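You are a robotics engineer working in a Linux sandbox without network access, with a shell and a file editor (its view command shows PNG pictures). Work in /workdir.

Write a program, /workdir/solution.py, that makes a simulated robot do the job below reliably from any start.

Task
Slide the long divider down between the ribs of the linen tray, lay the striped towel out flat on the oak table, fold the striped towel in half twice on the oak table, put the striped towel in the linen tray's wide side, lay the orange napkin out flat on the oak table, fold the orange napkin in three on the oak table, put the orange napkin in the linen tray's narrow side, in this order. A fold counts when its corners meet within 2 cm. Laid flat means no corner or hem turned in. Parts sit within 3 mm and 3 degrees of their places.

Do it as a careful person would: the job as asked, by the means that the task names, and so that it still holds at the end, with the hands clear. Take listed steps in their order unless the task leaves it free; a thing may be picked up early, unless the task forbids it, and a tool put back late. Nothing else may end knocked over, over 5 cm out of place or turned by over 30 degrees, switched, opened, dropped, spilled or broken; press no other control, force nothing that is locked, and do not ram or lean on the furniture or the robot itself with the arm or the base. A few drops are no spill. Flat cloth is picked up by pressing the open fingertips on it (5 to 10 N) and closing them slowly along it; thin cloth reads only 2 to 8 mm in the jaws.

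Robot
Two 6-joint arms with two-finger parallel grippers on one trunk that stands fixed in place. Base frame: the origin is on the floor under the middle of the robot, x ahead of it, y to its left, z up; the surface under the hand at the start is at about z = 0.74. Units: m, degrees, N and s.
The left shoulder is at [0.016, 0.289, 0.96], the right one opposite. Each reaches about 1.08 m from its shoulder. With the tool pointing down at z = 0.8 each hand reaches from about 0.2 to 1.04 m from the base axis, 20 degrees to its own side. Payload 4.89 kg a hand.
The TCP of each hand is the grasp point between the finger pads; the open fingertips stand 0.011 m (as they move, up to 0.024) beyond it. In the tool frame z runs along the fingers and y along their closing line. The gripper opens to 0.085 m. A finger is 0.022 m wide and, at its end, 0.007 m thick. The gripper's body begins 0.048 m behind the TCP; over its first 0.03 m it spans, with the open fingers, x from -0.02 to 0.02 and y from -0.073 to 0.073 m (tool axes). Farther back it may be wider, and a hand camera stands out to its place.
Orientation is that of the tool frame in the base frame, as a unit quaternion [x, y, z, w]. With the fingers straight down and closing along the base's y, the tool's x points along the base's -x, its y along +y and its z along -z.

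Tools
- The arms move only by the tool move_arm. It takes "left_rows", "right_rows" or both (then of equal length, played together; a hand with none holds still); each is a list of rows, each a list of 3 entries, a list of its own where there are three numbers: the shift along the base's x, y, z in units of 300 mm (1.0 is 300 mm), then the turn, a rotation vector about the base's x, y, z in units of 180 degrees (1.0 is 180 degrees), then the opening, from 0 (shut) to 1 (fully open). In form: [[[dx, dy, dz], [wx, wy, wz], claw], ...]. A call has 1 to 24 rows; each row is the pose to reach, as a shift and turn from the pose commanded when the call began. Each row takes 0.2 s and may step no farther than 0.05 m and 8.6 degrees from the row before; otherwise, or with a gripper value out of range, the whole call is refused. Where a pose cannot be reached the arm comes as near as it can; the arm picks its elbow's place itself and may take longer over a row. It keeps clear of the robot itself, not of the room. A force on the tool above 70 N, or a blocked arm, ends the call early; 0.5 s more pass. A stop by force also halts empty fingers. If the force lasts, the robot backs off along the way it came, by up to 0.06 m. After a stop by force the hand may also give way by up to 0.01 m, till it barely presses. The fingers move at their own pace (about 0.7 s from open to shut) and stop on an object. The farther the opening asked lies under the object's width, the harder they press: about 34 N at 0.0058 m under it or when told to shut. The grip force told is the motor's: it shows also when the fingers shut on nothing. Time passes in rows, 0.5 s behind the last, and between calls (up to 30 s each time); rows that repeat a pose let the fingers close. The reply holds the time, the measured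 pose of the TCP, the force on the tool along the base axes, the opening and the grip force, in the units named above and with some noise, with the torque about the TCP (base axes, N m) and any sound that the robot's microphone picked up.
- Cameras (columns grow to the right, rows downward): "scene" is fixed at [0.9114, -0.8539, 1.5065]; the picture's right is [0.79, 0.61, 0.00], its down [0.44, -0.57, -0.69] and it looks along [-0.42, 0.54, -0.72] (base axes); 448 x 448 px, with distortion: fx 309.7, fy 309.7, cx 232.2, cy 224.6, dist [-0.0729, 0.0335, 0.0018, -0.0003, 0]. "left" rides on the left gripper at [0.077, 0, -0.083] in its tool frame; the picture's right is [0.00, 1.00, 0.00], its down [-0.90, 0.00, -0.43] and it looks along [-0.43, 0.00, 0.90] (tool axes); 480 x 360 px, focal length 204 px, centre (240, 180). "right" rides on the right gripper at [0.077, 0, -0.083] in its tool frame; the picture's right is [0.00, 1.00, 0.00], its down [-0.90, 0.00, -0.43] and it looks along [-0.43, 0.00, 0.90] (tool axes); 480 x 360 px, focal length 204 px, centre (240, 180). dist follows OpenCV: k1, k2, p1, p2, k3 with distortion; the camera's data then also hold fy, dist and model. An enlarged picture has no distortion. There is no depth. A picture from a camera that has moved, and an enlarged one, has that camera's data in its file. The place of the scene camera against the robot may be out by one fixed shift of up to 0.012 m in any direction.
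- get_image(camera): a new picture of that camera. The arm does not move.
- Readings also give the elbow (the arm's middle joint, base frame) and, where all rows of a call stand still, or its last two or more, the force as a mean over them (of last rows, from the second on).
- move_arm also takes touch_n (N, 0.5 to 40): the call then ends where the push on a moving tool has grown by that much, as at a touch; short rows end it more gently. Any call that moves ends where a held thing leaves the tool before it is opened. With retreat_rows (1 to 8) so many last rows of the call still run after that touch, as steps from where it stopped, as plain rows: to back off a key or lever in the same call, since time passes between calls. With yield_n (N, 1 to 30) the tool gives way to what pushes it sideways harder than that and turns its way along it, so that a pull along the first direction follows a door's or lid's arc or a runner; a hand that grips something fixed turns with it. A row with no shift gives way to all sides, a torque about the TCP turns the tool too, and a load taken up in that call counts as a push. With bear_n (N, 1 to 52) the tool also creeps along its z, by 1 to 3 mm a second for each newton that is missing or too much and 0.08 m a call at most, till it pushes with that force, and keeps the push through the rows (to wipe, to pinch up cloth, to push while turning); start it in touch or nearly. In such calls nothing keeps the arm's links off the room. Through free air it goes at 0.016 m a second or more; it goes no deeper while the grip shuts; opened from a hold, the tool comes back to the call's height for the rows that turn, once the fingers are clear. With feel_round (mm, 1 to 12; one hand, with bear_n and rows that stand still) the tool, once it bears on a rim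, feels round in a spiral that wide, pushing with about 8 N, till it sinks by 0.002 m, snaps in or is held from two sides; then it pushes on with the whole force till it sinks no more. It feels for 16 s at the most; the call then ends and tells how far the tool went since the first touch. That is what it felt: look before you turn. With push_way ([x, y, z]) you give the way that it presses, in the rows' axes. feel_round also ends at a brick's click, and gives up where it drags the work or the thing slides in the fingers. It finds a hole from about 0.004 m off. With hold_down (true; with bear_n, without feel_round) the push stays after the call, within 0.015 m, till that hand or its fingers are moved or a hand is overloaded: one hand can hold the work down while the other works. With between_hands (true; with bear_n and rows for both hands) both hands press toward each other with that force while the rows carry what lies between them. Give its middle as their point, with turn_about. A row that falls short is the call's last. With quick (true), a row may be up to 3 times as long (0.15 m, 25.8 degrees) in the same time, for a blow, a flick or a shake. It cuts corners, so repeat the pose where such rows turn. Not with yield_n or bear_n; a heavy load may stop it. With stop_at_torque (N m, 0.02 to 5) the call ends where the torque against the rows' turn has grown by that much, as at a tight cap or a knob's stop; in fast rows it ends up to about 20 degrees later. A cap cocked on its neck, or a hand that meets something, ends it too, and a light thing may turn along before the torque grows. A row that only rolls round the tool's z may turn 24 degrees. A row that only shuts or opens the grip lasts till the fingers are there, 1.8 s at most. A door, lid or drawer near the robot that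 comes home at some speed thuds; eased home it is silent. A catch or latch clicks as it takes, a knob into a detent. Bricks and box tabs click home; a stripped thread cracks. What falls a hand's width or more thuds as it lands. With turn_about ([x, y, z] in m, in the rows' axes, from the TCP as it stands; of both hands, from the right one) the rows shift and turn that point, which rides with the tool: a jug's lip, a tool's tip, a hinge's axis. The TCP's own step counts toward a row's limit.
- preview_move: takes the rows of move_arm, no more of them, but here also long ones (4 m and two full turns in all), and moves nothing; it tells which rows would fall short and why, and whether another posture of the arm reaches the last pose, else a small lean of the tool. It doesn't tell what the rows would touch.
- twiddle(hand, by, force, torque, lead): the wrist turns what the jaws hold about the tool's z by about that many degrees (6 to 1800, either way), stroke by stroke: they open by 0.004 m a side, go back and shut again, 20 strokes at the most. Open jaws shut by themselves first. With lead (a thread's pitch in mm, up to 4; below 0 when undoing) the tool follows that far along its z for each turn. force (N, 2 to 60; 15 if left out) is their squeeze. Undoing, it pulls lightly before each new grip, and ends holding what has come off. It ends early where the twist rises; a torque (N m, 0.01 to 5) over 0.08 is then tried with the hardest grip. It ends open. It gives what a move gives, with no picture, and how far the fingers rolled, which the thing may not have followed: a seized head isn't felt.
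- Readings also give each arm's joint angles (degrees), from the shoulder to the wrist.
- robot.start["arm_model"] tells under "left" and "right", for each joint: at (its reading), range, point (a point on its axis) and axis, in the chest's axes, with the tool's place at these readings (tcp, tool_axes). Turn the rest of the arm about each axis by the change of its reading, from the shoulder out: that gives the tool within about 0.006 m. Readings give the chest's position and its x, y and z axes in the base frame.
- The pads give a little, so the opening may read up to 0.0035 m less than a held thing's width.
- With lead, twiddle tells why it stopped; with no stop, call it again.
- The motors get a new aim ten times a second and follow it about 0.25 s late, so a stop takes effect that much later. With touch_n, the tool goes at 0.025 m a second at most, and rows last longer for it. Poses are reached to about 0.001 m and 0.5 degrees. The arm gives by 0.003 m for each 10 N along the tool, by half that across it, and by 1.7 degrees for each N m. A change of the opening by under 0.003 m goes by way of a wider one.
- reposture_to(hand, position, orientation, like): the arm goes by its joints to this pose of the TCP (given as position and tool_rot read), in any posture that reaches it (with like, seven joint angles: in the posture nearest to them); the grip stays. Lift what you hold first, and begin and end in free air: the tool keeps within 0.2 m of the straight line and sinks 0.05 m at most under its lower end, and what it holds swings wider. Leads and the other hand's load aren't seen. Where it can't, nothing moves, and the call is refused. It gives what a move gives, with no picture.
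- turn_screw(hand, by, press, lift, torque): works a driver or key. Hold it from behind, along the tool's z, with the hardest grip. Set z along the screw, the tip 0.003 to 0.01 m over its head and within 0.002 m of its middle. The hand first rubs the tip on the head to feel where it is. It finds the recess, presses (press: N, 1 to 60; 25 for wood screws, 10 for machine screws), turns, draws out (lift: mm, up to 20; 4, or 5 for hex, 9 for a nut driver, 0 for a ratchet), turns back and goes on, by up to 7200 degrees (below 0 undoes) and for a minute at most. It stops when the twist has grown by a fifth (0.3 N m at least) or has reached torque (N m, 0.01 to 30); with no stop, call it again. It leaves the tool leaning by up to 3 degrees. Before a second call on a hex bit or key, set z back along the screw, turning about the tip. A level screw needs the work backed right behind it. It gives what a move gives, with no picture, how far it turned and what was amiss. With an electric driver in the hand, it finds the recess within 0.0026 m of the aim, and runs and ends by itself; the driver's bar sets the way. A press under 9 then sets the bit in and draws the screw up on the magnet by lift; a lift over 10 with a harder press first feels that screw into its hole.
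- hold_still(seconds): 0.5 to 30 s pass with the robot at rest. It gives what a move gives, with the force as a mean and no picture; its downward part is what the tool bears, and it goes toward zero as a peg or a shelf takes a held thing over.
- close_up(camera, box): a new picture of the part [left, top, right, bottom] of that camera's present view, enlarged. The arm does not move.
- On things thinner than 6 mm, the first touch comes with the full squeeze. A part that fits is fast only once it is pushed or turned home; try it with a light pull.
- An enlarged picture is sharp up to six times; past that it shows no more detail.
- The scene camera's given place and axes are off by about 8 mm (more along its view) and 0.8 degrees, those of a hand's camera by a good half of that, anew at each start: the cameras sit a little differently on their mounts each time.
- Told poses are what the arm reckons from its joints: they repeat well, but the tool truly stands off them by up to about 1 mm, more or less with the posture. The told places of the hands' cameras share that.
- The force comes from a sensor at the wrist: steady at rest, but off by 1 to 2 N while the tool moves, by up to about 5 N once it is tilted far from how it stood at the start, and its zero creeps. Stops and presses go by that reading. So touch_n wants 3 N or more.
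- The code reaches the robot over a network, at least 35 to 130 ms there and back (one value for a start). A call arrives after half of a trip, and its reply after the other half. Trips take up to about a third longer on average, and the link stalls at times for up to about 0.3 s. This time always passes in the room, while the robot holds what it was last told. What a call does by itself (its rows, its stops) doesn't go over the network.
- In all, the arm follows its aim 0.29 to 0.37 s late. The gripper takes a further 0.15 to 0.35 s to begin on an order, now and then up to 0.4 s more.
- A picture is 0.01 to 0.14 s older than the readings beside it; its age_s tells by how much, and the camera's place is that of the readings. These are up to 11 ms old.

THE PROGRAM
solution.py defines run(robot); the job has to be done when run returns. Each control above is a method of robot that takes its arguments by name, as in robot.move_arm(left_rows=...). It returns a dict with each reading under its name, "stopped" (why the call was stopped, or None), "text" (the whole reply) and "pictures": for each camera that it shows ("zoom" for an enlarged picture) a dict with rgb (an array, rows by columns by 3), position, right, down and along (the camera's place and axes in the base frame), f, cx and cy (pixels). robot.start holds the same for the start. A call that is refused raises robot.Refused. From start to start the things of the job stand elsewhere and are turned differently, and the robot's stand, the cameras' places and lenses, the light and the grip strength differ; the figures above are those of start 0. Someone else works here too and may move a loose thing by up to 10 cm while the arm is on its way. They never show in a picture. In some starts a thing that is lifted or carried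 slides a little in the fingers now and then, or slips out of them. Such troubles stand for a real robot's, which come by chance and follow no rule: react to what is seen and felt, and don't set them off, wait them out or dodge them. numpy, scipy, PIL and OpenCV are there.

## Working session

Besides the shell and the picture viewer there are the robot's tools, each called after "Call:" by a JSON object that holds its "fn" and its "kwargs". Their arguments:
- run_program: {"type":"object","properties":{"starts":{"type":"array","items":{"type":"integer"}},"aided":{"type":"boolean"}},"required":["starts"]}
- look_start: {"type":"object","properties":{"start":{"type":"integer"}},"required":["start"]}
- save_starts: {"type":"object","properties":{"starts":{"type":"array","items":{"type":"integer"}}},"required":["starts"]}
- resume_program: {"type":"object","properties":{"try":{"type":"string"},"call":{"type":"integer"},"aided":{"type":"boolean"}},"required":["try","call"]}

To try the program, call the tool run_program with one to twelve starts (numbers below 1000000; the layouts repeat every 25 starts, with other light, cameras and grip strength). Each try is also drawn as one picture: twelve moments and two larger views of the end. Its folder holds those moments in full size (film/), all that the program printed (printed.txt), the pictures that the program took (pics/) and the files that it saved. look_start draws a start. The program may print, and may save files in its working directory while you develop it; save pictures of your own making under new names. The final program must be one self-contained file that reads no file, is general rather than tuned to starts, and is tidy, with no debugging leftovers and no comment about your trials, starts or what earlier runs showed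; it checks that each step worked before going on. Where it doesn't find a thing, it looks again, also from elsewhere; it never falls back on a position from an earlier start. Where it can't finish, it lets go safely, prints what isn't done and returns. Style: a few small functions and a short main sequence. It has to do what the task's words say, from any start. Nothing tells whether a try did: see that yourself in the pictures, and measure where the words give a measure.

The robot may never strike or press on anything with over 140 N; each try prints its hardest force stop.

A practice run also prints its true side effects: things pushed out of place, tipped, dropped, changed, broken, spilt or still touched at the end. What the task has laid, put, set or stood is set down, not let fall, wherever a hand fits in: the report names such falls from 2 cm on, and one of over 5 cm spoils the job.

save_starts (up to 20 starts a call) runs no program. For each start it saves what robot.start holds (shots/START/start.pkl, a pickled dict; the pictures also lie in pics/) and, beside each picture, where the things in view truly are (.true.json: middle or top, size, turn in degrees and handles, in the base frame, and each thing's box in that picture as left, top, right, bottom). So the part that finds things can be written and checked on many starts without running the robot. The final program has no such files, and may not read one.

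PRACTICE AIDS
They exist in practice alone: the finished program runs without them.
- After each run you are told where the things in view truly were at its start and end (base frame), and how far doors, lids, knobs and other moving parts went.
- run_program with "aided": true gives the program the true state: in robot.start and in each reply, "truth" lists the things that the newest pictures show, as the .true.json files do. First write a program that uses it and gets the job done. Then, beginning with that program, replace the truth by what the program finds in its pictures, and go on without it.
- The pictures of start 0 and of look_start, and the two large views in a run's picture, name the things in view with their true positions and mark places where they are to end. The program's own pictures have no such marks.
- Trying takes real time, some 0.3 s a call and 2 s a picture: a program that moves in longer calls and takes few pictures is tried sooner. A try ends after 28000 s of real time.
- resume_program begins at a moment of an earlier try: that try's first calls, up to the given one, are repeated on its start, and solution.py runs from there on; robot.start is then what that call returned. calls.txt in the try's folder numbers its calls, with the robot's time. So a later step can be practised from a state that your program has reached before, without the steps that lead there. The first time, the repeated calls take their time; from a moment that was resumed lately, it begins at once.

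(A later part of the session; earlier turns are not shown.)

```bash
cd /workdir; cat dev/final.sh; cat dev/ed.py; wc -l dev/p/*.py; cat dev/p/5_cloth.py dev/p/6_hands.py
```

```text
#!/bin/bash
cd /workdir; python3 - <<'PY'
import glob,re
s="\n\n\n".join(open(f).read().strip("\n") for f in sorted(glob.glob("dev/p/*.py")))+"\n"
s=re.sub(r' *peek\(".*"\)\n','',s)
open("solution.py","w").write(s)
print(len(s.split("\n")),"lines; long:",[i+1 for i,l in enumerate(s.split("\n")) if len(l)>120], "triple blanks:", "\n\n\n\n" in s)
PY
python3 -c "import solution"; python3 -m pyflakes solution.py 2>/dev/null
import glob
def sub(a,b,files='dev/p/*.py'):
    hits=[f for f in glob.glob(files) if a in open(f).read()]
    assert len(hits)==1 and open(hits[0]).read().count(a)==1,(a,hits)
    s=open(hits[0]).read(); open(hits[0],'w').write(s.replace(a,b))
def redef(name,new,files='dev/p/*.py'):
    import re
    for f in glob.glob(files):
        s=open(f).read(); m=re.search(r'^( *)def %s\(.*?\n(?=\n*(?:\1[^ \n]|[^ \n]|\Z))'%name,s,re.S|re.M)
        if m: open(f,'w').write(s[:m.start()]+new.strip('\n')+'\n'+s[m.end():]); return
    raise KeyError(name)
  210 dev/p/1_base.py
  144 dev/p/2_see.py
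   98 dev/p/3_scene.py
  177 dev/p/4_divider.py
  144 dev/p/5_cloth.py
  149 dev/p/6_hands.py
  221 dev/p/7_steps.py
 1143 total
# ---------------------------------------------------------------- finding cloth

CELL = 0.002   # the spacing of the spots that make up a cloth's outline


def disc(radius):
    return cv2.getStructuringElement(cv2.MORPH_ELLIPSE, (2 * radius + 1,) * 2)


def striped(colours, _):
    """Green, and the white beside it."""
    green = cv2.morphologyEx(np.uint8(colours @ HUE > 0.33), cv2.MORPH_OPEN, disc(1))
    return (colours @ ORANGE < -0.2) & (cv2.dilate(green, disc(5)) > 0)


def orange(colours, off_table):
    """What is nearer in colour to the orange beside it than to the wood round it."""
    floor = off_table & (colours @ (GREY - BRIGHT / 2) > 0.1)
    cast = np.clip(np.nanmedian(colours @ ORANGE) + 0.015, -0.07, 0)
    shade = cv2.GaussianBlur((colours @ ORANGE - cast) * ~floor, (3, 3), 1)
    patch = largest_patch(shade > max(0.6 * cv2.blur(np.nan_to_num(shade), (21, 21)).max(), 0.11))
    for _ in range(4):
        ring = (cv2.dilate(np.uint8(patch), disc(12)) > patch) & np.isfinite(shade)
        if ring.any():
            total, count = (cv2.blur(np.where(patch, values, 0), (41, 41)) for values in (np.nan_to_num(shade), 1.0))
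            inside = (total + 0.002 * np.nanmedian(shade[patch])) / (count + 0.002)
            patch = largest_patch(shade > (np.fmax(inside, 0.11) + np.clip(np.median(shade[ring]), -0.04, 0.05)) / 2)
    return patch


@dataclass
class Cloth:
    name: str
    pattern: callable
    long: float
    wide: float
    spots: np.ndarray = None     # what it covered when last seen
    corners: np.ndarray = None

    def side(self, direction):
        """The left and right end of the side that faces this way, then those of the opposite side."""
        turns = [np.roll(self.corners, k, 0)[[1, 0, 2, 3]] for k in range(4)]
        return max(turns, key=lambda c: level(c[0] + c[1] - c[2] - c[3]) @ direction)

    def ends(self, direction):
        """The middle of the side that faces this way, and that of the opposite side."""
        return self.side(direction).reshape(2, 2, 3).mean(1)

    def extent(self, direction):
        return length(np.subtract(*self.ends(direction)))

    def border(self, direction):
        """Where both open fingertips just reach the side that faces this way, and the way it faces."""
        a, b, _, _ = self.side(direction)
        out = np.cross(level(a - b), UP)
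        ahead, aside = np.array([out, level(a - b)]) @ (self.spots - middle(a, b)).T
        depth = min(ahead[abs(aside - finger) < 0.005].max(initial=-0.05) for finger in (-0.043, 0.043))
        return middle(a, b) + out * (depth + 0.001), out

    def margin(self, p, direction):
        """How far the cloth reaches beyond p in this direction."""
        ahead, aside = np.array([direction, np.cross(UP, direction)]) @ (self.spots - p).T
        strip = ahead[(abs(aside) < 0.012) & (ahead > 0)]
        return 2 * strip.sum() / max(len(strip), 1)

    def inset(self, p, *margins):
        """The point near p that has these margins (direction, distance)."""
        for direction, distance in margins:
            p = p + direction * (self.margin(p, direction) - distance)
        return p

    def is_flat(self, slack):
        """Whether the outline has its full size, and no corner of it is much blunter than a right angle."""
        a, b, c, d = self.side(X)
        bluntest = max(np.sum(length(self.spots - corner) < 12 * CELL) for corner in self.corners) / 12 ** 2 * 2
        return (min(length(a - c), length(b - d)) > self.long - slack and np.degrees(bluntest) < 108
                and min(length(a - b), length(c - d)) > self.wide - 2 * slack)

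    def misfit(self, long, wide):
        """How much longer each side is than that of a rectangle of this size."""
        sides = length(self.corners - np.roll(self.corners, 1, 0))
        return np.roll(sides, int(sides @ [1, -1, 1, -1] < 0)) - [long, wide, long, wide]


def largest_patch(mask):
    mask = cv2.morphologyEx(cv2.morphologyEx(np.uint8(mask), cv2.MORPH_OPEN, disc(1)), cv2.MORPH_CLOSE, disc(3))
    contours, _ = cv2.findContours(mask, cv2.RETR_EXTERNAL, cv2.CHAIN_APPROX_NONE)
    return cv2.drawContours(mask * 0, sorted(contours, key=cv2.contourArea)[-1:], -1, 1, cv2.FILLED) > 0


def outline(bench, view, cloth, least=3):
    """The spots that the cloth covers, their corners (anticlockwise), and whether all of it is in view."""
    points = bench.table(CELL, 0, -0.06)[:-22, 30:]
    colours = view.colours(points + UP * 0.003)
    red, green, blue = np.moveaxis(colours, -1, 0)
    overexposed = red + view.camera.oak[0] > np.log(248)
    red[overexposed] = np.maximum(red, 2 * green - blue)[overexposed]
    patch = largest_patch(cloth.pattern(colours, (points[..., 0] < bench.near) | (points[..., 1] > bench.end)))
    if cv2.erode(np.uint8(patch), disc(least)).sum() < 300:
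        return None, None, False
    spots = points[patch]
    angle = cv2.minAreaRect(np.float32(spots[:, :2]))[2]
    diagonals = np.array([way(angle + 45 + 90 * k) for k in range(4)])
    corners = spots[np.argmax(spots @ diagonals.T, 0)] + diagonals * 0.004
    return spots, corners, np.isfinite(colours[cv2.dilate(np.uint8(patch), disc(3)) > 0]).all()


def find(bench, cloth, place, yaw=90):
    """Look down on the cloth; where it is not wholly in view, look again from elsewhere."""
    elsewhere = [bench.place(*spot) for spot in ((0.4, 0), (0.4, -0.24), (0.15, 0.5), (0.48, 0.5), (0.4, 0.15))]
    for attempt in range(8):
        left = place[1] > bench.place(0, 0.22)[1]
        camera, other = (bench.left, "right") if left else (bench.right, "left")
        offset = [np.clip(place[0], 0.3 if left else 0.42, 0.72) - place[0], 0, min(0.44 + 0.03 * attempt, 0.56)]
        bench.park(other)
        view = camera.look(at(place), offset, 0 if left else (yaw, yaw, 15, 90)[attempt % 4])
        cloth.spots, cloth.corners, whole = outline(bench, view, cloth, 8)
        if whole:
            return cloth
        place = elsewhere[attempt % 5] if cloth.corners is None else middle(*cloth.corners)
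    raise Failed(f"the {cloth.name} is not found")


def hem_corner(bench, camera, expected, cloth):
    """Where a hand that has lifted the cloth sees the corner beside it, and whether that side hangs evenly.

    A side that flares out uncovers the deep shadow under the cloth."""
    view, outward = camera.look(), level(expected - middle(*cloth.corners))
    spots = outline(bench, view, cloth)[0]
    seen = expected + outward if spots is None else spots[np.argmax(spots @ outward)] + outward * 0.003
    if length(seen - expected) > 0.04:
        return expected, False
    side = np.linspace(at(bench.arms.aim[camera.hand][0]), seen - outward * 0.025, 30)[:21]
    light = (view.colours(side) @ BRIGHT).reshape(-1, 3).mean(1)
    return seen, not (length(seen - expected) > 0.022 or light.min() < light[-1] - 0.58)


def still_there(bench, cloth):
    """Make sure, with the hands just above it, that the cloth has not been moved."""
    known = np.float32(cloth.corners[:, :2])
    for camera in (bench.left, bench.right):
        _, corners, _ = outline(bench, camera.look(), cloth)
        if corners is None or min(cv2.pointPolygonTest(known, tuple(p[:2]), True) for p in corners) < -0.018:
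            raise Again(f"the {cloth.name} has been moved")


# ---------------------------------------------------------------- handling cloth

def over(grips, height, gap):
    """The goals that hold the lowest corner of the open fingers this high above each grip's point."""
    goals = {}
    for hand, (p, rot) in grips.items():
        corner = [0.011, gap / 2 + 0.007, -drawn_back(gap)]
        goals[hand] = (p + UP * (height + abs(rot.as_matrix()[2]) @ corner), rot, gap)
    return goals


def drawn_back(gap):
    """How much shorter the fingers are when open."""
    return 0.0125 * (gap / OPEN) ** 3.5


def press(arms, grips, gap):
    """Press the open fingertips on the cloth. Returns a function that gives goals which keep that push."""
    arms.go(over(grips, 0.07, gap), over(grips, 0.025, gap))
    free = {h: arms.push(h) for h in grips}
    arms.go(*(over(grips, height, gap) for height in (0.007, 0.004, 0.002, 0.001, 0, -0.001)))
    for _ in range(5):
        lack = {h: PRESS - arms.push(h) + free[h] for h in grips}
        if max(map(abs, lack.values())) < 0.2 * PRESS:
            break
        arms.go({h: (arms.aim[h][0] - UP * GIVE * lack[h],) for h in grips}, step=0.001)
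    sunk = {h: arms.aim[h][0] - p for h, (p, _, _) in over(grips, 0, gap).items()}
    return lambda goal, gap: {h: (p + sunk[h], rot, gap) for h, (p, rot, _) in over(goal, 0, gap).items()}


def drag(bench, grips, *goals, gap=0.08):
    """Slide the cloth over the table under the open fingertips."""
    arms = bench.arms
    for hand in set(HANDS) - set(grips):
        bench.park(hand)
    pressing = press(arms, grips, gap)
    arms.go(*(pressing(goal, gap) for goal in goals), step=0.035)
    arms.shift(grips, UP * 0.09)


def release_ridge(arms):
    arms.shift(HANDS, 0, PINCH + 0.015, rows=3, hold=2)
    arms.shift(HANDS, UP * 0.09)


def pinch(bench, cloth, left, right, tilt):
    """Pinch up a ridge from left to right. Returns a function that gives goals for carrying the ridge.

    The ridge is carried a little slack and with its ends tilted up; pulled taut, the cloth hangs in flutes."""
    arms, centre, line = bench.arms, middle(left, right), heading(left - right)
    grips = {**reach("left", left, tool(line - 180, 4)), **reach("right", right, tool(line, 4))}
    arms.go(over(grips, 0.07, PINCH), hold=2)
    still_there(bench, cloth)
    pressing = press(arms, grips, PINCH)
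    arms.go(pressing(grips, 0.0), hold=1)
    arms.shift(HANDS, UP * 0.007, hold=1)
    if not all(map(arms.holds, HANDS)):
        release_ridge(arms)
        drag(bench, *({h: (p + way(line - 90) * d, rot) for h, (p, rot) in grips.items()} for d in (0.07, 0.125)),
             gap=0.04)   # draws the ridge out again
        raise Again(f"the {cloth.name} is not pinched well")

    def carried(to, height, new_line=line, roll=0):
        spin, goals = turn(UP, new_line - line), {}
        for hand, (p, rot) in grips.items():
            p = at(to + spin.apply(p - centre - level(p - centre) * 0.001), height)
            goals.update(reach(hand, p, turn(way(new_line), roll) * spin * rot * turn(Y, tilt)))
        return goals
    return carried


def let_go(arms, hands, away):
    """Raise the upper finger off the cloth and draw the lower one out from under it."""
    across = arms.aim[hands[0]][1].apply(Y)
    arms.shift(hands, across * np.sign(across[2]) * 0.012, 0.028, rows=3, hold=2)
    arms.shift(hands, away + UP * 0.008, step=0.013)
    righted = turn(np.cross(UP, level(away)), -15)
    arms.go({h: (arms.aim[h][0] + level(away) * 0.02 + UP * 0.09, righted * arms.aim[h][1]) for h in hands})


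def rolled(direction, roll):
    """Fingers closing in the upright plane of this direction, and pointing toward it by roll."""
    return turn(np.cross(direction, UP), roll) * tool(heading(direction) + 90)


def sweep(arms, origin, direction, *stations, **options):
    """Take the left hand through stations (distance along the direction, height, roll)."""
    arms.go(*(reach("left", at(origin + direction * along, height), rolled(direction, roll), 0.3)
              for along, height, roll in stations), **options)


def tow(bench, p, direction, stops):
    """Drag a strip by its front, the hand turning as the strip trails behind it."""
    goals, tail = [{"left": (p, tool(heading(direction) % 180 - 90, LEAN))}], p - direction * 0.2
    for stop in stops:
        for p in np.linspace(p, stop, int(length(stop - p) / 0.033) + 2)[1:]:
            tail = p - level(p - tail) * 0.2
            goals.append({"left": (p, tool(heading(p - tail) % 180 - 90, LEAN))})
    drag(bench, *goals, gap=0.07)


def bring_over_edge(bench, cloth, overhang):
    """Slide a folded cloth along the front of the tray until its end sticks out over the table's left edge."""
    lane, beside = bench.near + 0.1, bench.tray.centre[1]
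    route = [at(p) for p in ((lane + 0.07, beside - 0.32), (max(lane - 0.01, 0.305), beside - 0.2),
                             (lane - 0.01, beside - 0.06), (lane, bench.end - 0.1))]
    long = 0
    for _ in range(8):
        front, back = cloth.ends(Y)
        direction, long = level(front - back), max(long - 0.002, length(front - back))
        front = back + direction * long   # an end that droops over the edge looks shorter than it is
        if abs(front[1] - bench.end - overhang) < 0.005 and direction[1] > 0.98:
            return
        if front[1] < bench.end - 0.06:
            start = front - direction * 0.075
            tow(bench, start, direction, [p for p in route if p[1] > start[1] - 0.05 * (p[0] < start[0])])
        else:
            drag(bench, {"left": (front - direction * 0.08, tool(heading(direction) - 90, LEAN))},
                 {"left": (at([lane, bench.end + overhang - 0.08]), tool(0, LEAN))}, gap=0.07)
        find(bench, cloth, at([lane, bench.end - long / 2]))
    raise Failed(f"the {cloth.name} does not come to the table's edge")


def take_by_end(bench, cloth, overhang, aside, thickness):
    """Grip all layers of a folded cloth, one finger under its overhanging end; returns where and how deep."""
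    arms, rot = bench.arms, rolled(-Y, 52)

    def lower_finger(out, height, gap=0.074):
        return {"left": (at(edge + Y * out, height) + rot.apply([0, -gap / 2, drawn_back(gap)]), rot, gap)}

    for deeper, needed in ((0, thickness), (0.008, thickness * 0.9), (0.016, thickness * 0.8)):
        bring_over_edge(bench, cloth, overhang + deeper)
        edge = at([cloth.ends(Y)[0][0] + aside, bench.end])
        arms.go(lower_finger(0.07, 0.08), lower_finger(0.06, -0.028), lower_finger(0.022, -0.028))
        arms.go(lower_finger(0.004, -0.026), step=0.0015, touch_n=5)   # feel for the table's edge
        top = arms.aim["left"][0][2] - TABLE + 0.03
        for _ in range(5):
            arms.shift(["left"], Y * 0.003)
            if not arms.go({"left": (at(arms.aim["left"][0], top),)}, touch_n=12):
                break
        arms.go(lower_finger(0.001, 0.0065), step=0.008)
        arms.go(lower_finger(-0.003, 0.022, 0.0), rows=9, hold=5)
        if needed < arms.width("left") < 0.015:
            return edge, overhang + deeper
        let_go(arms, ["left"], Y * 0.05)
        find(bench, cloth, middle(*cloth.corners))
    raise Failed(f"the layers of the {cloth.name} are not gripped together")
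```

```bash
cd /workdir; cat dev/p/7_steps.py
```

```text
# ---------------------------------------------------------------- laying out, folding and stowing

def push_back(bench, cloth):
    """Slide a cloth out of the room that the other one needs."""
    front, back = find(bench, cloth, bench.place(0.55, 0.04)).ends(-X)
    if cloth.corners[:, 0].min() < bench.near + 0.48:
        drag(bench, reach("right", front + level(back - front) * 0.16, tool(heading(back - front), 20)),
             reach("right", bench.place(0.67, 0.035), tool(0, 20)), gap=0.04)
        if find(bench, cloth, bench.place(0.62, 0.035)).corners[:, 0].min() < bench.near + 0.47:
            raise Again(f"the {cloth.name} is in the way")


def fetch(bench, cloth):
    """Slide a rumpled cloth to the front and turn it so that its pleats run from left to right."""
    a, b, c, d = find(bench, cloth, bench.place(0.55, -0.1)).side(Y)
    pleats = (heading(max(a + b - c - d, a + c - b - d, key=length)) - 45) % 180 + 45
    start, yaw = middle(a, b, c, d), (pleats - 45) % 90 + 45
    if pleats < 135:
        via, goal = at([bench.near + 0.33, start[1]]), bench.place(0.28)
    else:
        start, via, goal = start - X * 0.03, bench.place(0.4, -0.06), bench.place(max(0.45 - bench.near, 0.1), 0.03)
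    drag(bench, reach("right", start, tool(yaw)), reach("right", via, tool(yaw)),
         reach("right", goal, tool(yaw + 90 - pleats)), gap=0.075)
    if length(middle(*find(bench, cloth, goal).corners) - goal) > 0.08:
        raise Again(f"the {cloth.name} did not come along")


def pull_out(bench, cloth, x):
    """Draw the far hem back to x."""
    (hem, out), goal = cloth.border(X), bench.place(x - bench.near)
    drag(bench, reach("right", hem - out * 0.014, tool(heading(out), -10)), reach("right", goal, tool(0, -10)))
    find(bench, cloth, goal - X * cloth.long / 2)


def pull_in(bench, cloth):
    """Draw the near hem to the table's edge, where a part of it that is turned under falls open."""
    hem, out = cloth.border(-X)
    edge, inside = (reach("left", bench.place(x), tool(0, -4)) for x in (0.008, 0.113))
    drag(bench, reach("left", hem - out * 0.027, tool(heading(-out), -4)), edge)
    if cloth.extent(X) > cloth.long - 0.085:
        drag(bench, inside, *[edge] * 5, inside)
    find(bench, cloth, bench.place(cloth.long / 3))


def flatten(bench, cloth):
    """Draw the cloth to and fro by its hems until its outline has its full size."""
    goal = max(bench.near + 0.02 + cloth.long, 0.66)
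    if cloth.extent(X) < 0.17:
        pull_out(bench, cloth, goal)
    for attempt in range(7):
        if cloth.is_flat(0.007 + 0.0015 * attempt):
            return
        pull_in(bench, cloth)
        pull_out(bench, cloth, goal)
    raise Failed(f"the {cloth.name} does not lie flat")


def turn_across(bench, cloth):
    """Turn the flat cloth by two corners until each hand can reach one of its hems."""
    _, left, right, _ = cloth.side(-X)
    centre, inward = middle(*cloth.corners), level(right - left) * 0.035
    angle = 121 - heading(np.subtract(*cloth.ends(-X))) % 360
    goal = bench.place(min(0.255, 0.56 - bench.near), -0.12)

    def grips(share):
        spin, to = turn(UP, angle * share), centre + (goal - centre) * share
        return {**reach("left", to + spin.apply(left + inward - centre), spin * tool(-30, 18 * share - 18)),
                **reach("right", to + spin.apply(right - inward - centre), spin * tool(120))}

    drag(bench, *map(grips, np.linspace(0, 1, 10)), gap=0.04)
    if find(bench, cloth, goal, 31).extent(way(121)) < cloth.long - 0.03:
        raise Failed(f"the {cloth.name} did not turn flat")


def check_fold(cloth, long, wide):
    misfit = abs(cloth.misfit(long, wide)).max()
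    if misfit > 0.035:
        raise Failed(f"the outline of the folded {cloth.name} is {misfit * 100:.0f} cm off")


def fold_lengthwise(bench, cloth):
    """Lift the cloth by the middle of both hems, so that its halves hang together, and lay it down."""
    arms, (left, right) = bench.arms, find(bench, cloth, middle(*cloth.corners), 31).ends(way(121))
    out, start, drop = level(left - right), middle(left, right), cloth.wide / 2 - 0.02
    across = np.cross(UP, out)
    left, right = (p + across * (cloth.margin(p, across) - cloth.margin(p, -across)) / 2
                   for p in (left - out * 0.04, right + out * 0.04))
    ridge = pinch(bench, cloth, cloth.inset(left, (out, 0.013)), cloth.inset(right, (-out, 0.029)), 6)
    line, ahead, end = 105, way(15), bench.place(0.255, -0.085)
    foot = end - ahead * (drop + 0.05)
    arms.go(ridge(start, 0.012), ridge(start, drop * 0.6), ridge(start, drop + 0.02),
            ridge(middle(start, foot), drop + 0.04, line + 8), ridge(foot, drop + 0.035, line), step=0.03, hold=5)
    arms.go(ridge(foot + ahead * 0.01, drop + 0.02, line), ridge(foot + ahead * 0.09, drop - 0.02, line, 20),
            ridge(end - ahead * 0.02, 0.035, line, 40), ridge(end, 0.012, line, 40), step=0.02)
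    let_go(arms, HANDS, ahead * 0.06)
    check_fold(find(bench, cloth, end - ahead * 0.07, 15), cloth.long, cloth.wide / 2)


def fold_across(bench, cloth):
    """Carry one end of the strip over and a little too far, so that its loose corners trail as it lands."""
    (grip, _), (a, b, c, d) = take_by_end(bench, cloth, 0.026, -0.012, 0.0018), cloth.side(Y)
    skew = np.clip(heading(b - a) + heading(d - c), -12, 12)
    end = c + turn(UP, skew).apply((grip - a) * (X - Y)) + [-0.005, 0.028, 0]
    arc = ((0.34, 0.05, 10), (0.29, 0.09, -35), (0.26, 0.115, -45), (0.21, 0.15, -45), (0.16, 0.15, -45),
           (0.1, 0.135, -45), (0.04, 0.1, -45), (-0.006, 0.06, -45), (0, 0.018, -45))
    bench.arms.go(*(reach("left", at(end + Y * to_go - X * 0.008 * bool(to_go), height),
                          rolled(way(skew * (1 - to_go / 0.4) - 90), roll), 0.3)
                    for to_go, height, roll in arc), step=0.02)
    let_go(bench.arms, ["left"], -Y * 0.045)
    check_fold(find(bench, cloth, middle(c, d) + Y * cloth.long / 4), cloth.long / 2, cloth.wide / 2)


def turn_round(bench, cloth):
    """Turn the folded cloth end for end, so that it will be carried by the end where its layers are loose."""
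    front, back = cloth.ends(-Y)
    direction = level(front - back)
    tow(bench, front - direction * 0.075, direction, [bench.place(0.1, 0.06), bench.place(0.15, -0.06)])
    front, back = find(bench, cloth, bench.place(0.14, -0.02)).ends(-Y)
    drag(bench, {"left": (middle(front, back), tool(heading(front - back)))},
         {"left": (bench.place(0.14, -0.02), tool(95))})
    if length(find(bench, cloth, bench.place(0.14, -0.02)).misfit(cloth.long / 2, cloth.wide / 2)) > 0.06:
        raise Failed(f"the {cloth.name} did not keep its folds")


def fold_in_three(bench, cloth, tries=3):
    """Lift the cloth a third from its near hem, and lay that ridge on the far hem."""
    flatten(bench, find(bench, cloth, middle(*cloth.corners)))
    arms, (right, left, _, _) = bench.arms, cloth.side(-X)
    third, held, inward = cloth.long / 3, 0.022, level(right - left)
    ahead, swing = np.cross(UP, inward), third - held
    left = cloth.inset(left + ahead * third + inward * 0.04, (-inward, 0.0205), (-ahead, third - 0.007))
    right = cloth.inset(right + ahead * third - inward * 0.04, (inward, 0.023), (-ahead, third - 0.012))
    ridge, start = pinch(bench, cloth, left, right, 0), middle(left, right)
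    arms.go(ridge(start, 0.012), ridge(start, swing + 0.012),
            ridge(start + ahead * 0.022, swing + 0.012, roll=15), step=0.015, hold=2)
    cloth.corners += inward * 0.003 - ahead * (swing - 0.014)   # lifting draws the far hem along
    expected = cloth.side(X)[:2]
    hem, even = zip(*(hem_corner(bench, *pair, cloth) for pair in zip((bench.left, bench.right), expected)))
    if tries and not all(even):
        arms.go(ridge(start + ahead * 0.06, 0.02, roll=33), ridge(start - ahead * 0.06, 0.012), step=0.02)
        release_ridge(arms)
        return fold_in_three(bench, cloth, tries - 1)
    hem = hem + np.clip((expected - hem) / 2, -0.004, 0.004)   # shares an error between the two creases
    line = heading(hem[0] - hem[1]) + 2.5
    ahead = way(line - 90)
    end = middle(*hem) - ahead * (held - 0.003) + inward * 0.009
    arms.go(ridge(end - ahead * swing * 0.35, swing * 0.76, line, 33), ridge(end, 0.018, line, 33), step=0.015)
    let_go(arms, HANDS, ahead * 0.06)
    check_fold(find(bench, cloth, end - ahead * 0.02), cloth.wide, third)


def stow(bench, cloth, side, width, overhang, aside, thickness, roll):
    """Let the folded cloth hang from one end, set its foot down at the tray's far wall and lay it in."""
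    arms, tray = bench.arms, refind_tray(bench)
    edge, overhang = take_by_end(bench, cloth, overhang, aside, thickness)
    end, along, drop = at(tray.point([-0.1, side + aside * 0.6, 0])), tray.rot.apply(X), cloth.extent(Y) - overhang
    peek("grip")
    sweep(arms, edge, -Y, (0.02, 0.05, 15), (0.05, 0.09, roll - 20), (0.08, 0.16, roll - 15),
          (0.1, drop + 0.1, roll - 10), step=0.025)
    sweep(arms, end, along, (drop + 0.052, drop + 0.1, roll), step=0.03, hold=6)
    peek("over")
    sweep(arms, end, along, (drop + 0.052, drop + 0.022, roll), (drop - 0.053, drop - 0.018, roll),
          (0.04, 0.05, roll + 10), (0.015, 0.026, 28), (0, 0.024, 28), step=0.02)
    peek("held")
    let_go(arms, ["left"], -along * (overhang + 0.008))
    centre = at(tray.point(Y * side))
    spots = tray.rot.inv().apply(find(bench, cloth, centre).spots - centre)
    if (abs(spots[:, :2]) - [DIVIDER_SIZE[0] / 2, width / 2]).max() > 0.02:
        raise Failed(f"the {cloth.name} does not lie within its side of the tray")


# ---------------------------------------------------------------- the job

def stand_clear(arms):
    """Set down whatever is held, open the fingers and raise both hands."""
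    for hand in HANDS:
        p, _, gap = arms.aim[hand]
        with suppress(Again, arms.robot.Refused):
            if gap < 0.001 < arms.width(hand) < 0.06:
                arms.go({hand: (at(p, 0.015),)}, touch_n=6)
            arms.shift([hand], 0, max(gap, arms.width(hand) + 0.02), rows=3)
            arms.go({hand: (at(p, max(p[2] - TABLE, 0.2)),)})


def attempt(bench, step, *things):
    for _ in range(10):
        try:
            return step(bench, *things)
        except Again as trouble:
            print(f"Trying again: {trouble}.")
            stand_clear(bench.arms)
    raise Failed("ten attempts went wrong")


def run(robot):
    bench = Bench(robot)
    towel, napkin = Cloth("striped towel", striped, 0.448, 0.29), Cloth("orange napkin", orange, 0.275, 0.268)
    steps = [("finding the table and the tray", survey),
             ("sliding the divider in", insert_divider),
             ("making room for the towel", push_back, napkin),
             ("fetching the towel", fetch, towel),
             ("laying the towel flat", flatten, towel),
             ("turning the towel", turn_across, towel),
             ("folding the towel once", fold_lengthwise, towel),
             ("folding the towel again", fold_across, towel),
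             ("turning the folded towel", turn_round, towel),
             ("putting the towel in the wide side", stow, towel, *WIDE_SIDE, 0.027, 0.012, 0.0034, -10),
             ("fetching the napkin", fetch, napkin),
             ("laying the napkin flat", flatten, napkin),
             ("folding the napkin in three", fold_in_three, napkin),
             ("putting the napkin in the narrow side", stow, napkin, *NARROW_SIDE, 0.034, 0, 0.002, 18)]
    try:
        while steps:
            attempt(bench, *steps[0][1:])
            steps.pop(0)
        print("The job is done.")
    except (Failed, robot.Refused, ValueError) as trouble:
        print(f"Stopped: {trouble}. Not done: {', '.join(step[0] for step in steps)}.")
        stand_clear(bench.arms)
```

```bash
cd /workdir; cat dev/p/1_base.py dev/p/2_see.py; cat dev/n9.py; cat dev/n13.py
```

```text
"""Fit the divider into the linen tray, then flatten, fold and stow the towel and the napkin."""
from contextlib import suppress
from dataclasses import dataclass, replace
from itertools import product

import cv2
import numpy as np
from scipy.ndimage import gaussian_filter1d
from scipy.spatial.transform import Rotation as Rot

X, Y, UP = np.eye(3)
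HANDS = ("left", "right")
SHOULDER = {"left": np.array([0.06, 0.42, 0.96]), "right": np.array([0.06, -0.42, 0.96])}
TABLE = 0.74                            # height of the table top
TIP = 0.024                             # from the TCP to the shut fingertips
WRIST = 0.266                           # from the wrist to the shut fingertips
CAMERA = np.array([0.077, 0, -0.107])   # from the shut fingertips to the camera, in tool axes
OPEN, PINCH = 0.085, 0.046              # the widest opening, and that from which cloth is pinched
LEAN = -17                              # keeps the wrist off the robot's body at the table's near edge
PRESS, GIVE = 8.0, 0.0003               # the push on cloth, and how far the arm gives for each newton

TABLE_SIZE, MOULDING = np.array([0.78, 1.2]), 0.01   # the flat top, and the edge round it
TRAY_SIZE = np.array([0.36, 0.35, 0.045])
DIVIDER_SIZE = np.array([0.344, 0.008, 0.05])
SEAT = 0.03                             # height of the seated divider's middle above the table
BEVEL = 0.002                           # radius of the wooden edges
SLOT = -0.03                            # across the tray, from its middle
WIDE_SIDE, NARROW_SIDE = (0.071, 0.194), (-0.101, 0.134)   # the middle and the width of each

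# Weights on the logarithm of red, green and blue. HUE does not change with the light's colour.
HUE, GREY, BRIGHT = np.array([[-1, 1.5, -0.5], [-1, 0, 1], [0.5, 0.5, 0]])
PALE_WOOD = HUE + 0.04 * BRIGHT
DARK_WOOD = -HUE + 0.1 * GREY - 0.15 * BRIGHT
ORANGE = -HUE - 0.2 * GREY + 0.03 * BRIGHT


class Failed(Exception):
    """A step cannot be finished."""


    """A thing was moved, missed or lost: the step has to begin again with a new look."""


# ---------------------------------------------------------------- geometry

def length(v):
    return np.linalg.norm(v, axis=-1)


def unit(v):
    return v / length(v)[..., None]


def level(v):
    return unit(v * (X + Y))


def best(candidates):
    return max(candidates, key=lambda candidate: candidate[0])


def heading(v):
    return np.degrees(np.arctan2(v[1], v[0]))


def turn(axis, angle):
    return Rot.from_rotvec(axis * np.radians(angle))


def way(angle):
    return turn(UP, angle).apply(X)


def at(p, height=0.0):
    """The point at this height above the table."""
    return np.array([p[0], p[1], TABLE + height])


def middle(*points):
    return at(np.mean(points, 0))


def tool(yaw=0.0, pitch=0.0):
    """Fingers down, closing across the direction yaw; pitch leans the wrist back from it."""
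    return turn(UP, yaw) * turn(Y, 180 - pitch)


def twist(rot):
    """The turn away from the wrist's middle position; going along it never winds the wrist up."""
    return (rot * tool().inv()).as_rotvec()


def grid(low, high, step, height=0.0):
    x, y = np.mgrid[low[0]:high[0]:step, low[1]:high[1]:step]
    return np.dstack([x, y, np.full(x.shape, TABLE + height)])


@dataclass
class Box:
    """A rigid thing; its shade is higher inside its outline than outside."""
    centre: np.ndarray
    rot: Rot
    size: np.ndarray
    shade: np.ndarray

    def point(self, local):
        return self.centre + self.rot.apply(local)

    def moved(self, change):
        return replace(self, centre=self.point(change[:3]), rot=self.rot * Rot.from_rotvec(change[3:]))

    def outline(self, eye):
        """The middle and direction, in the box's axes, of each edge that bounds it as seen from eye."""
        eye, half = self.rot.inv().apply(eye - self.centre), self.size / 2
        for (along, u, v), a, b in product(((X, Y, UP), (Y, UP, X), (UP, X, Y)), (-1, 1), (-1, 1)):
            if (a * eye @ u > half @ u) != (b * eye @ v > half @ v):
                yield (a * u + b * v) * (half - BEVEL), along


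# ---------------------------------------------------------------- moving

class Arms:
    """Moves the hands through goals of the form {hand: (fingertip place, orientation, opening)}."""

    def __init__(self, robot):
        self.robot, self.last, self.aim = robot, robot.start, {}
        for hand in HANDS:
            self.aim[hand] = (*self.pose(hand), OPEN)

    def pose(self, hand):
        rot = Rot.from_quat(self.last[hand + "_tool_rot"])
        return self.last[hand + "_position"] + rot.apply(UP * TIP), rot

    def correct_drift(self, hand):
        """Stops leave the reckoned place a little off; draw it toward the reading of a hand at rest."""
        p, rot, gap = self.aim[hand]
        self.aim[hand] = (p + (self.pose(hand)[0] - p) / 4, rot, gap)

    def width(self, hand):
        return self.last[hand + "_gripper_width"]

    def holds(self, hand):
        return self.aim[hand][2] < 1e-6 and self.width(hand) > 0.0008

    def push(self, hand):
        return self.last[hand + "_contact_force"][2]

    def path(self, goals, step, rows):
        """Cut the way into rows; what a goal leaves out stays as it is."""
        now, path = {h: self.aim[h] for h in goals[0]}, []
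        for goal in goals:
            goal = {h: [old if new is None else new for new, old in zip((*goal[h], None, None), now[h])]
                    for h in now}
            spin = {h: twist(goal[h][1]) - twist(now[h][1]) for h in now}
            count = max(max(length(goal[h][0] - now[h][0]) / step, length(spin[h]) / 0.14, rows) for h in now)
            for t in np.linspace(0, 1, int(np.ceil(count)) + 1)[1:]:
                path.append({h: (p + t * (goal[h][0] - p), Rot.from_rotvec(twist(rot) + t * spin[h]) * tool(),
                                 gap + t * (goal[h][2] - gap)) for h, (p, rot, gap) in now.items()})
            now = path[-1]
        return path

    def row(self, hand, pose):
        (p0, rot0, _), (p, rot, gap) = self.aim[hand], pose
        shift = p - p0 - (rot.apply(UP) - rot0.apply(UP)) * TIP
        spin = (rot * rot0.inv()).as_rotvec()
        return [(shift / 0.3).tolist(), (spin / np.pi).tolist(), float(np.clip(gap / OPEN, 0, 1))]

    def go(self, *goals, step=0.045, rows=1, hold=0, **options):
        """Pass through the goals; returns why the move fell short, or None."""
        path = self.path(goals, step, rows)
        path += path[-1:] * hold
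        while path:
            part, hands = path[:24], list(path[0])
            self.last = self.robot.move_arm(
                **{h + "_rows": [self.row(h, poses[h]) for poses in part] for h in hands}, **options)
            short = "out of reach" in self.last["text"] and any(
                length(self.pose(h)[0] - part[-1][h][0]) > 0.003 for h in hands)
            stop = self.last["stopped"] or ("out of reach" if short else None)
            if not stop:
                self.aim.update(part[-1])
                path = path[24:]
                continue
            self.aim.update({h: (*self.pose(h), self.aim[h][2]) for h in hands})
            if "passed its limit" in stop:
                raise Again("a hand met something")
            if "left the tool" not in stop or any(part[-1][h][2] < 1e-6 and not self.holds(h) for h in hands):
                return stop
            # Fingers that merely come off a cloth are reported as a loss too; go on from the row reached.
            off = [sum(length(poses[h][0] - self.aim[h][0]) for h in hands) for poses in part]
            reached = np.argmin(off - 1e-4 * np.arange(len(off)))
            path = self.path(path[min(reached + 1, len(path) - 1):], 0.045, 1)
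        return None

    def shift(self, hands, by, gap=None, **options):
        return self.go({h: (self.aim[h][0] + by, None, gap) for h in hands}, **options)


def reach(hand, p, rot, nearest=0.335):
    """The goal for this pose, leaned as little as the arm needs to get there."""
    axis = np.cross(UP, level(p - rot.apply(UP * WRIST) - SHOULDER[hand]))
    for angle in sorted(range(-40, 41, 2), key=abs):
        leaned = turn(axis, angle) * rot
        wrist = p - leaned.apply(UP * WRIST) - SHOULDER[hand]
        radius = length(wrist[:2])
        if radius > nearest and np.hypot(np.sqrt(radius ** 2 - 0.134 ** 2) - 0.1, wrist[2]) < 0.79:
            return {hand: (p, leaned)}
    return {hand: (p, rot)}


# ---------------------------------------------------------------- seeing

class Camera:
    def __init__(self, arms, hand):
        self.arms, self.hand = arms, hand
        self.mount = np.zeros(6)    # how far it is shifted and turned from its told place
        self.offset = np.zeros(3)   # how far its arm's reckoning is from the left arm's
        self.oak = np.zeros(3)      # the log colour that it gives the table

    def aim(self, target, offset, yaw):
        """The goal that puts the camera at this offset from the target, seen clear of the fingers."""
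        rot = tool(yaw, np.degrees(np.arctan2(-way(yaw) @ offset, offset[2])) - 8)
        p, rot = reach(self.hand, target + offset - rot.apply(CAMERA), rot)[self.hand]
        return {self.hand: (p, rot, OPEN)}

    def look(self, target=None, offset=None, yaw=90):
        if target is not None:
            self.arms.go(self.aim(target, offset, yaw), hold=3)
            self.arms.correct_drift(self.hand)
        return View(self, self.arms.robot.get_image(camera=self.hand)["pictures"][self.hand])

    def close_ups(self, view, points):
        """Enlarged pictures round those of the points that the present view shows."""
        half, views = np.array([48, 36]), []
        for pixel in view.pixels(points)[np.isfinite(view.colours(points)[:, 0])]:
            centre = np.clip(pixel.astype(int), half, view.rgb.shape[1::-1] - half)
            reply = self.arms.robot.close_up(camera=self.hand, box=np.r_[centre - half, centre + half].tolist())
            views.append(View(self, reply["pictures"]["zoom"]))
        return views


class View:
    def __init__(self, camera, picture):
        self.camera, self.rgb = camera, picture["rgb"].astype(np.float32)
        self.place = np.array(picture["position"])
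        self.axes = np.array([picture[name] for name in ("right", "down", "along")])
        self.focal, self.centre = picture["f"], np.array([picture["cx"], picture["cy"]]) - 0.5

    def frame(self):
        """The camera's corrected place and axes."""
        mount, place = self.camera.mount, self.place + self.camera.offset
        return place + mount[:3] @ self.axes, Rot.from_rotvec(mount[3:]).as_matrix() @ self.axes

    def pixels(self, points):
        eye, axes = self.frame()
        seen = (points - eye) @ axes.T
        return self.centre + self.focal * seen[..., :2] / np.maximum(seen[..., 2:], 0.01)

    def colours(self, points):
        """Log colour, relative to oak, at each point; NaN outside the picture and behind the fingers."""
        pixels = self.pixels(points).reshape(len(points), -1, 2).astype(np.float32)
        rgb = cv2.remap(self.rgb, pixels, None, cv2.INTER_LINEAR, borderValue=(np.nan,) * 3)
        u, v = np.moveaxis((pixels - self.centre) / self.focal, -1, 0)
        rgb[v > np.where(abs(u) < 0.25, 0.6, 0.14)] = np.nan
        return np.log(rgb + 8).reshape(points.shape) - self.camera.oak


def average(values, axis=0):
    """The mean of the values that are known."""
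    count = np.isfinite(values).sum(axis)
    return np.nansum(values, axis) / np.where(count, count, np.nan)


def mosaic(views, points):
    return average([view.colours(points) for view in views])


def best_rectangle(points, shades, size, yaws):
    """How much a rectangle stands out from its border at best, with its place and yaw there."""
    step = points[1, 0, 0] - points[0, 0, 0]
    cells = np.dstack(np.mgrid[-60:61, -60:61]) * step
    found = []
    for yaw in yaws:
        beyond = (abs(cells @ turn(UP, yaw).as_matrix()[:2, :2]) - np.divide(size, 2)).max(-1)
        inside, border = beyond < 0, abs(beyond - 0.02) < 0.015
        match = cv2.filter2D(np.nan_to_num(shades), -1, inside / inside.sum() - border / border.sum())
        found.append((match.max(), points.reshape(-1, 3)[match.argmax()], yaw))
    return best(found)


def edge_marks(view, box, span):
    """Steps of shade within span of the box's outline: (spot, edge direction, ray), and the spots tried."""
    (eye, axes), marks, tried = view.frame(), [], 0
    step = length(box.centre - eye) / view.focal / 3
    blur = max(3.5, span / step / 8)
    margin = int(2 * blur)
    across = BEVEL + np.arange(-int(span / step) - margin - 2, int(span / step) + margin + 3) * step
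    for centre, along in box.outline(eye):
        half = box.size @ along / 2 - 0.011
        spots = centre + np.outer(np.linspace(-half, half, int(half / 0.007) + 1), along)
        points, edge = box.point(spots), box.rot.apply(along)
        out = unit(np.cross(edge, points[0] - eye))
        out *= np.sign(out @ (points[0] - box.centre))
        patch = across[:, None, None] * out + np.linspace(-0.007, 0.007, 21)[:, None] * edge
        shades = view.colours(points[:, None, None] + patch).mean(2) @ box.shade
        for spot, point, shade in zip(spots, points, shades):
            if np.isfinite(shade).all():
                tried += 1
                fall = -gaussian_filter1d(shade, blur, order=1, mode="nearest")[margin:-margin] * blur * 2.5
                if fall.max() > 0.05 and 0 < fall.argmax() < len(fall) - 1:
                    marks.append((spot, along, axes @ (point + across[margin + fall.argmax()] * out - eye)))
    return np.reshape(marks, (-1, 3, 3)), tried


def misses(view, box, marks):
    """How far each mark's ray passes outside its edge."""
    (eye, axes), rot = view.frame(), box.rot.as_matrix()
    spots, normals = marks[:, 0] @ rot.T, unit(np.cross(marks[:, 1] @ rot.T, marks[:, 2] @ axes))
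    return ((eye - box.centre - spots) * normals).sum(1) * np.sign((spots * normals).sum(1)) - BEVEL


def solve(errors, values, doubt):
    """Least squares that ignores outliers more and more; doubt is how large each value may well be."""
    for scale in np.geomspace(8, 1, 8 if len(values) else 0):
        now = errors(values)
        slopes = np.array([errors(values + nudge) - now for nudge in 1e-6 * np.eye(len(values))]) / 1e-6
        weighted = slopes / (1 + (now / scale) ** 2) ** 2
        values = values - np.linalg.solve(weighted @ slopes.T + np.diag(doubt ** -2),
                                          weighted @ now + values / doubt ** 2)
    return values


def fit(box, views, free, spans, cameras=()):
    """Fit the free shifts and turns of a box, and the mounts of the cameras given, to its outline.

    Returns the box and the share of the outline that bears it out."""
    free = np.eye(6)[list(free)]
    for span in spans if views else ():
        marks, tried = zip(*(edge_marks(view, box, span) for view in views))
        noise = [span / 12 + 0.4 * length(box.centre - view.place) / view.focal for view in views]

        def errors(values):
            for camera, mount in zip(cameras, values[len(free):].reshape(-1, 6)):
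                camera.mount = mount
            moved = box.moved(values[:len(free)] @ free)
            return np.concatenate([misses(v, moved, m) / n for v, m, n in zip(views, marks, noise)])

        start = np.concatenate([np.zeros(len(free)), *(camera.mount for camera in cameras)])
        values = solve(errors, start, np.where(np.arange(len(start)) < len(free), 0.2, 0.01))
        share = np.sum(abs(errors(values)) < 2) / max(sum(tried), 12)
        box = box.moved(values[:len(free)] @ free)
    return box, share if views else 0.0


exec(open('dev/rep.py').read())
from multiprocessing import Pool
def one(d):
    b,fs,V=replay(d); out=[]
    for i in lifts(V):
        nap.spots,nap.corners,_=outline(b,V[i-4],nap,8); r,l,_,_=nap.side(-X); inward=level(r-l); ahead=np.cross(UP,inward); row=[]
        a_,b_,c_,d_=nap.side(X); sides=[length(a_-c_),length(b_-d_),length(a_-b_),length(c_-d_)]; far=nap.spots
        for v,s in ((V[i-3],-1),(V[i-2],1)):
            t=at(tip(v)); nap.spots=far; row+=[nap.margin(t,-ahead),nap.margin(t,inward*s)]
            nap.spots=outline(b,v,nap)[0]; row+=[nap.margin(t,-ahead),nap.margin(t,inward*s)]
        out.append(f"{d[5:]} L {I(row[:4])}  R {I(row[4:])} sides {I(sides)} span {I(length(tip(V[i-3])-tip(V[i-2])))} off {I(b.right.offset[:2])} near {I(b.near)} shear {I([(a_-c_)@inward,(b_-d_)@inward])}")
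    return '\n'.join(out)
print('\n'.join(Pool(6).map(one,sorted(glob.glob(f'runs/{sys.argv[1]}_start*')))))
exec(open('/workdir/dev/rep.py').read())
from multiprocessing import Pool
def one(d):
    b,fs,V=replay(d); out=[]
    for i in lifts(V):
        if V[i-4].place[2]<1: continue
        nap.spots,nap.corners,_=outline(b,V[i-4],nap,8); r,l,_,_=nap.side(-X); inward=level(r-l); ahead=np.cross(UP,inward); row=''
        nap.corners += inward * 0.003 - ahead * (0.275/3-0.022 - 0.014)
        for view,expected in zip(V[i-1:i+1],nap.side(X)[:2]):
            outward=level(expected - middle(*nap.corners)); spots = outline(b, view, nap)[0]
            if spots is None: row+=' none'; continue
            seen = spots[np.argmax(spots @ outward)] + outward * 0.003; t=at(tip(view))
            side = np.linspace(t, seen - outward * 0.025, 30)[:21]; col=view.colours(side)
            light = (col @ BRIGHT).reshape(-1, 3).mean(1); o=(col@ORANGE).reshape(-1,3).mean(1)
            out_=inward*np.sign(inward@outward); f=[]
            for sh in (0.008,0.016):
                side = np.linspace(t+out_*sh+ahead*0.012, seen - outward * 0.025, 30)[:21]; li=(view.colours(side) @ BRIGHT).reshape(-1, 3).mean(1); f.append(li.min()-li[-1])
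            row+=f" | d {I((seen-expected)[:2])} light {I([light.min()-light[-1],*f])} or {I(o.min()-o[-1])}"
        out.append(d[5:].replace('start','')+row)
    return '\n'.join(out)
print('\n'.join(filter(None,Pool(2).map(one,sorted(sum([glob.glob(f'runs/{r}_start*') for r in sys.argv[1:]],[]))))))
```

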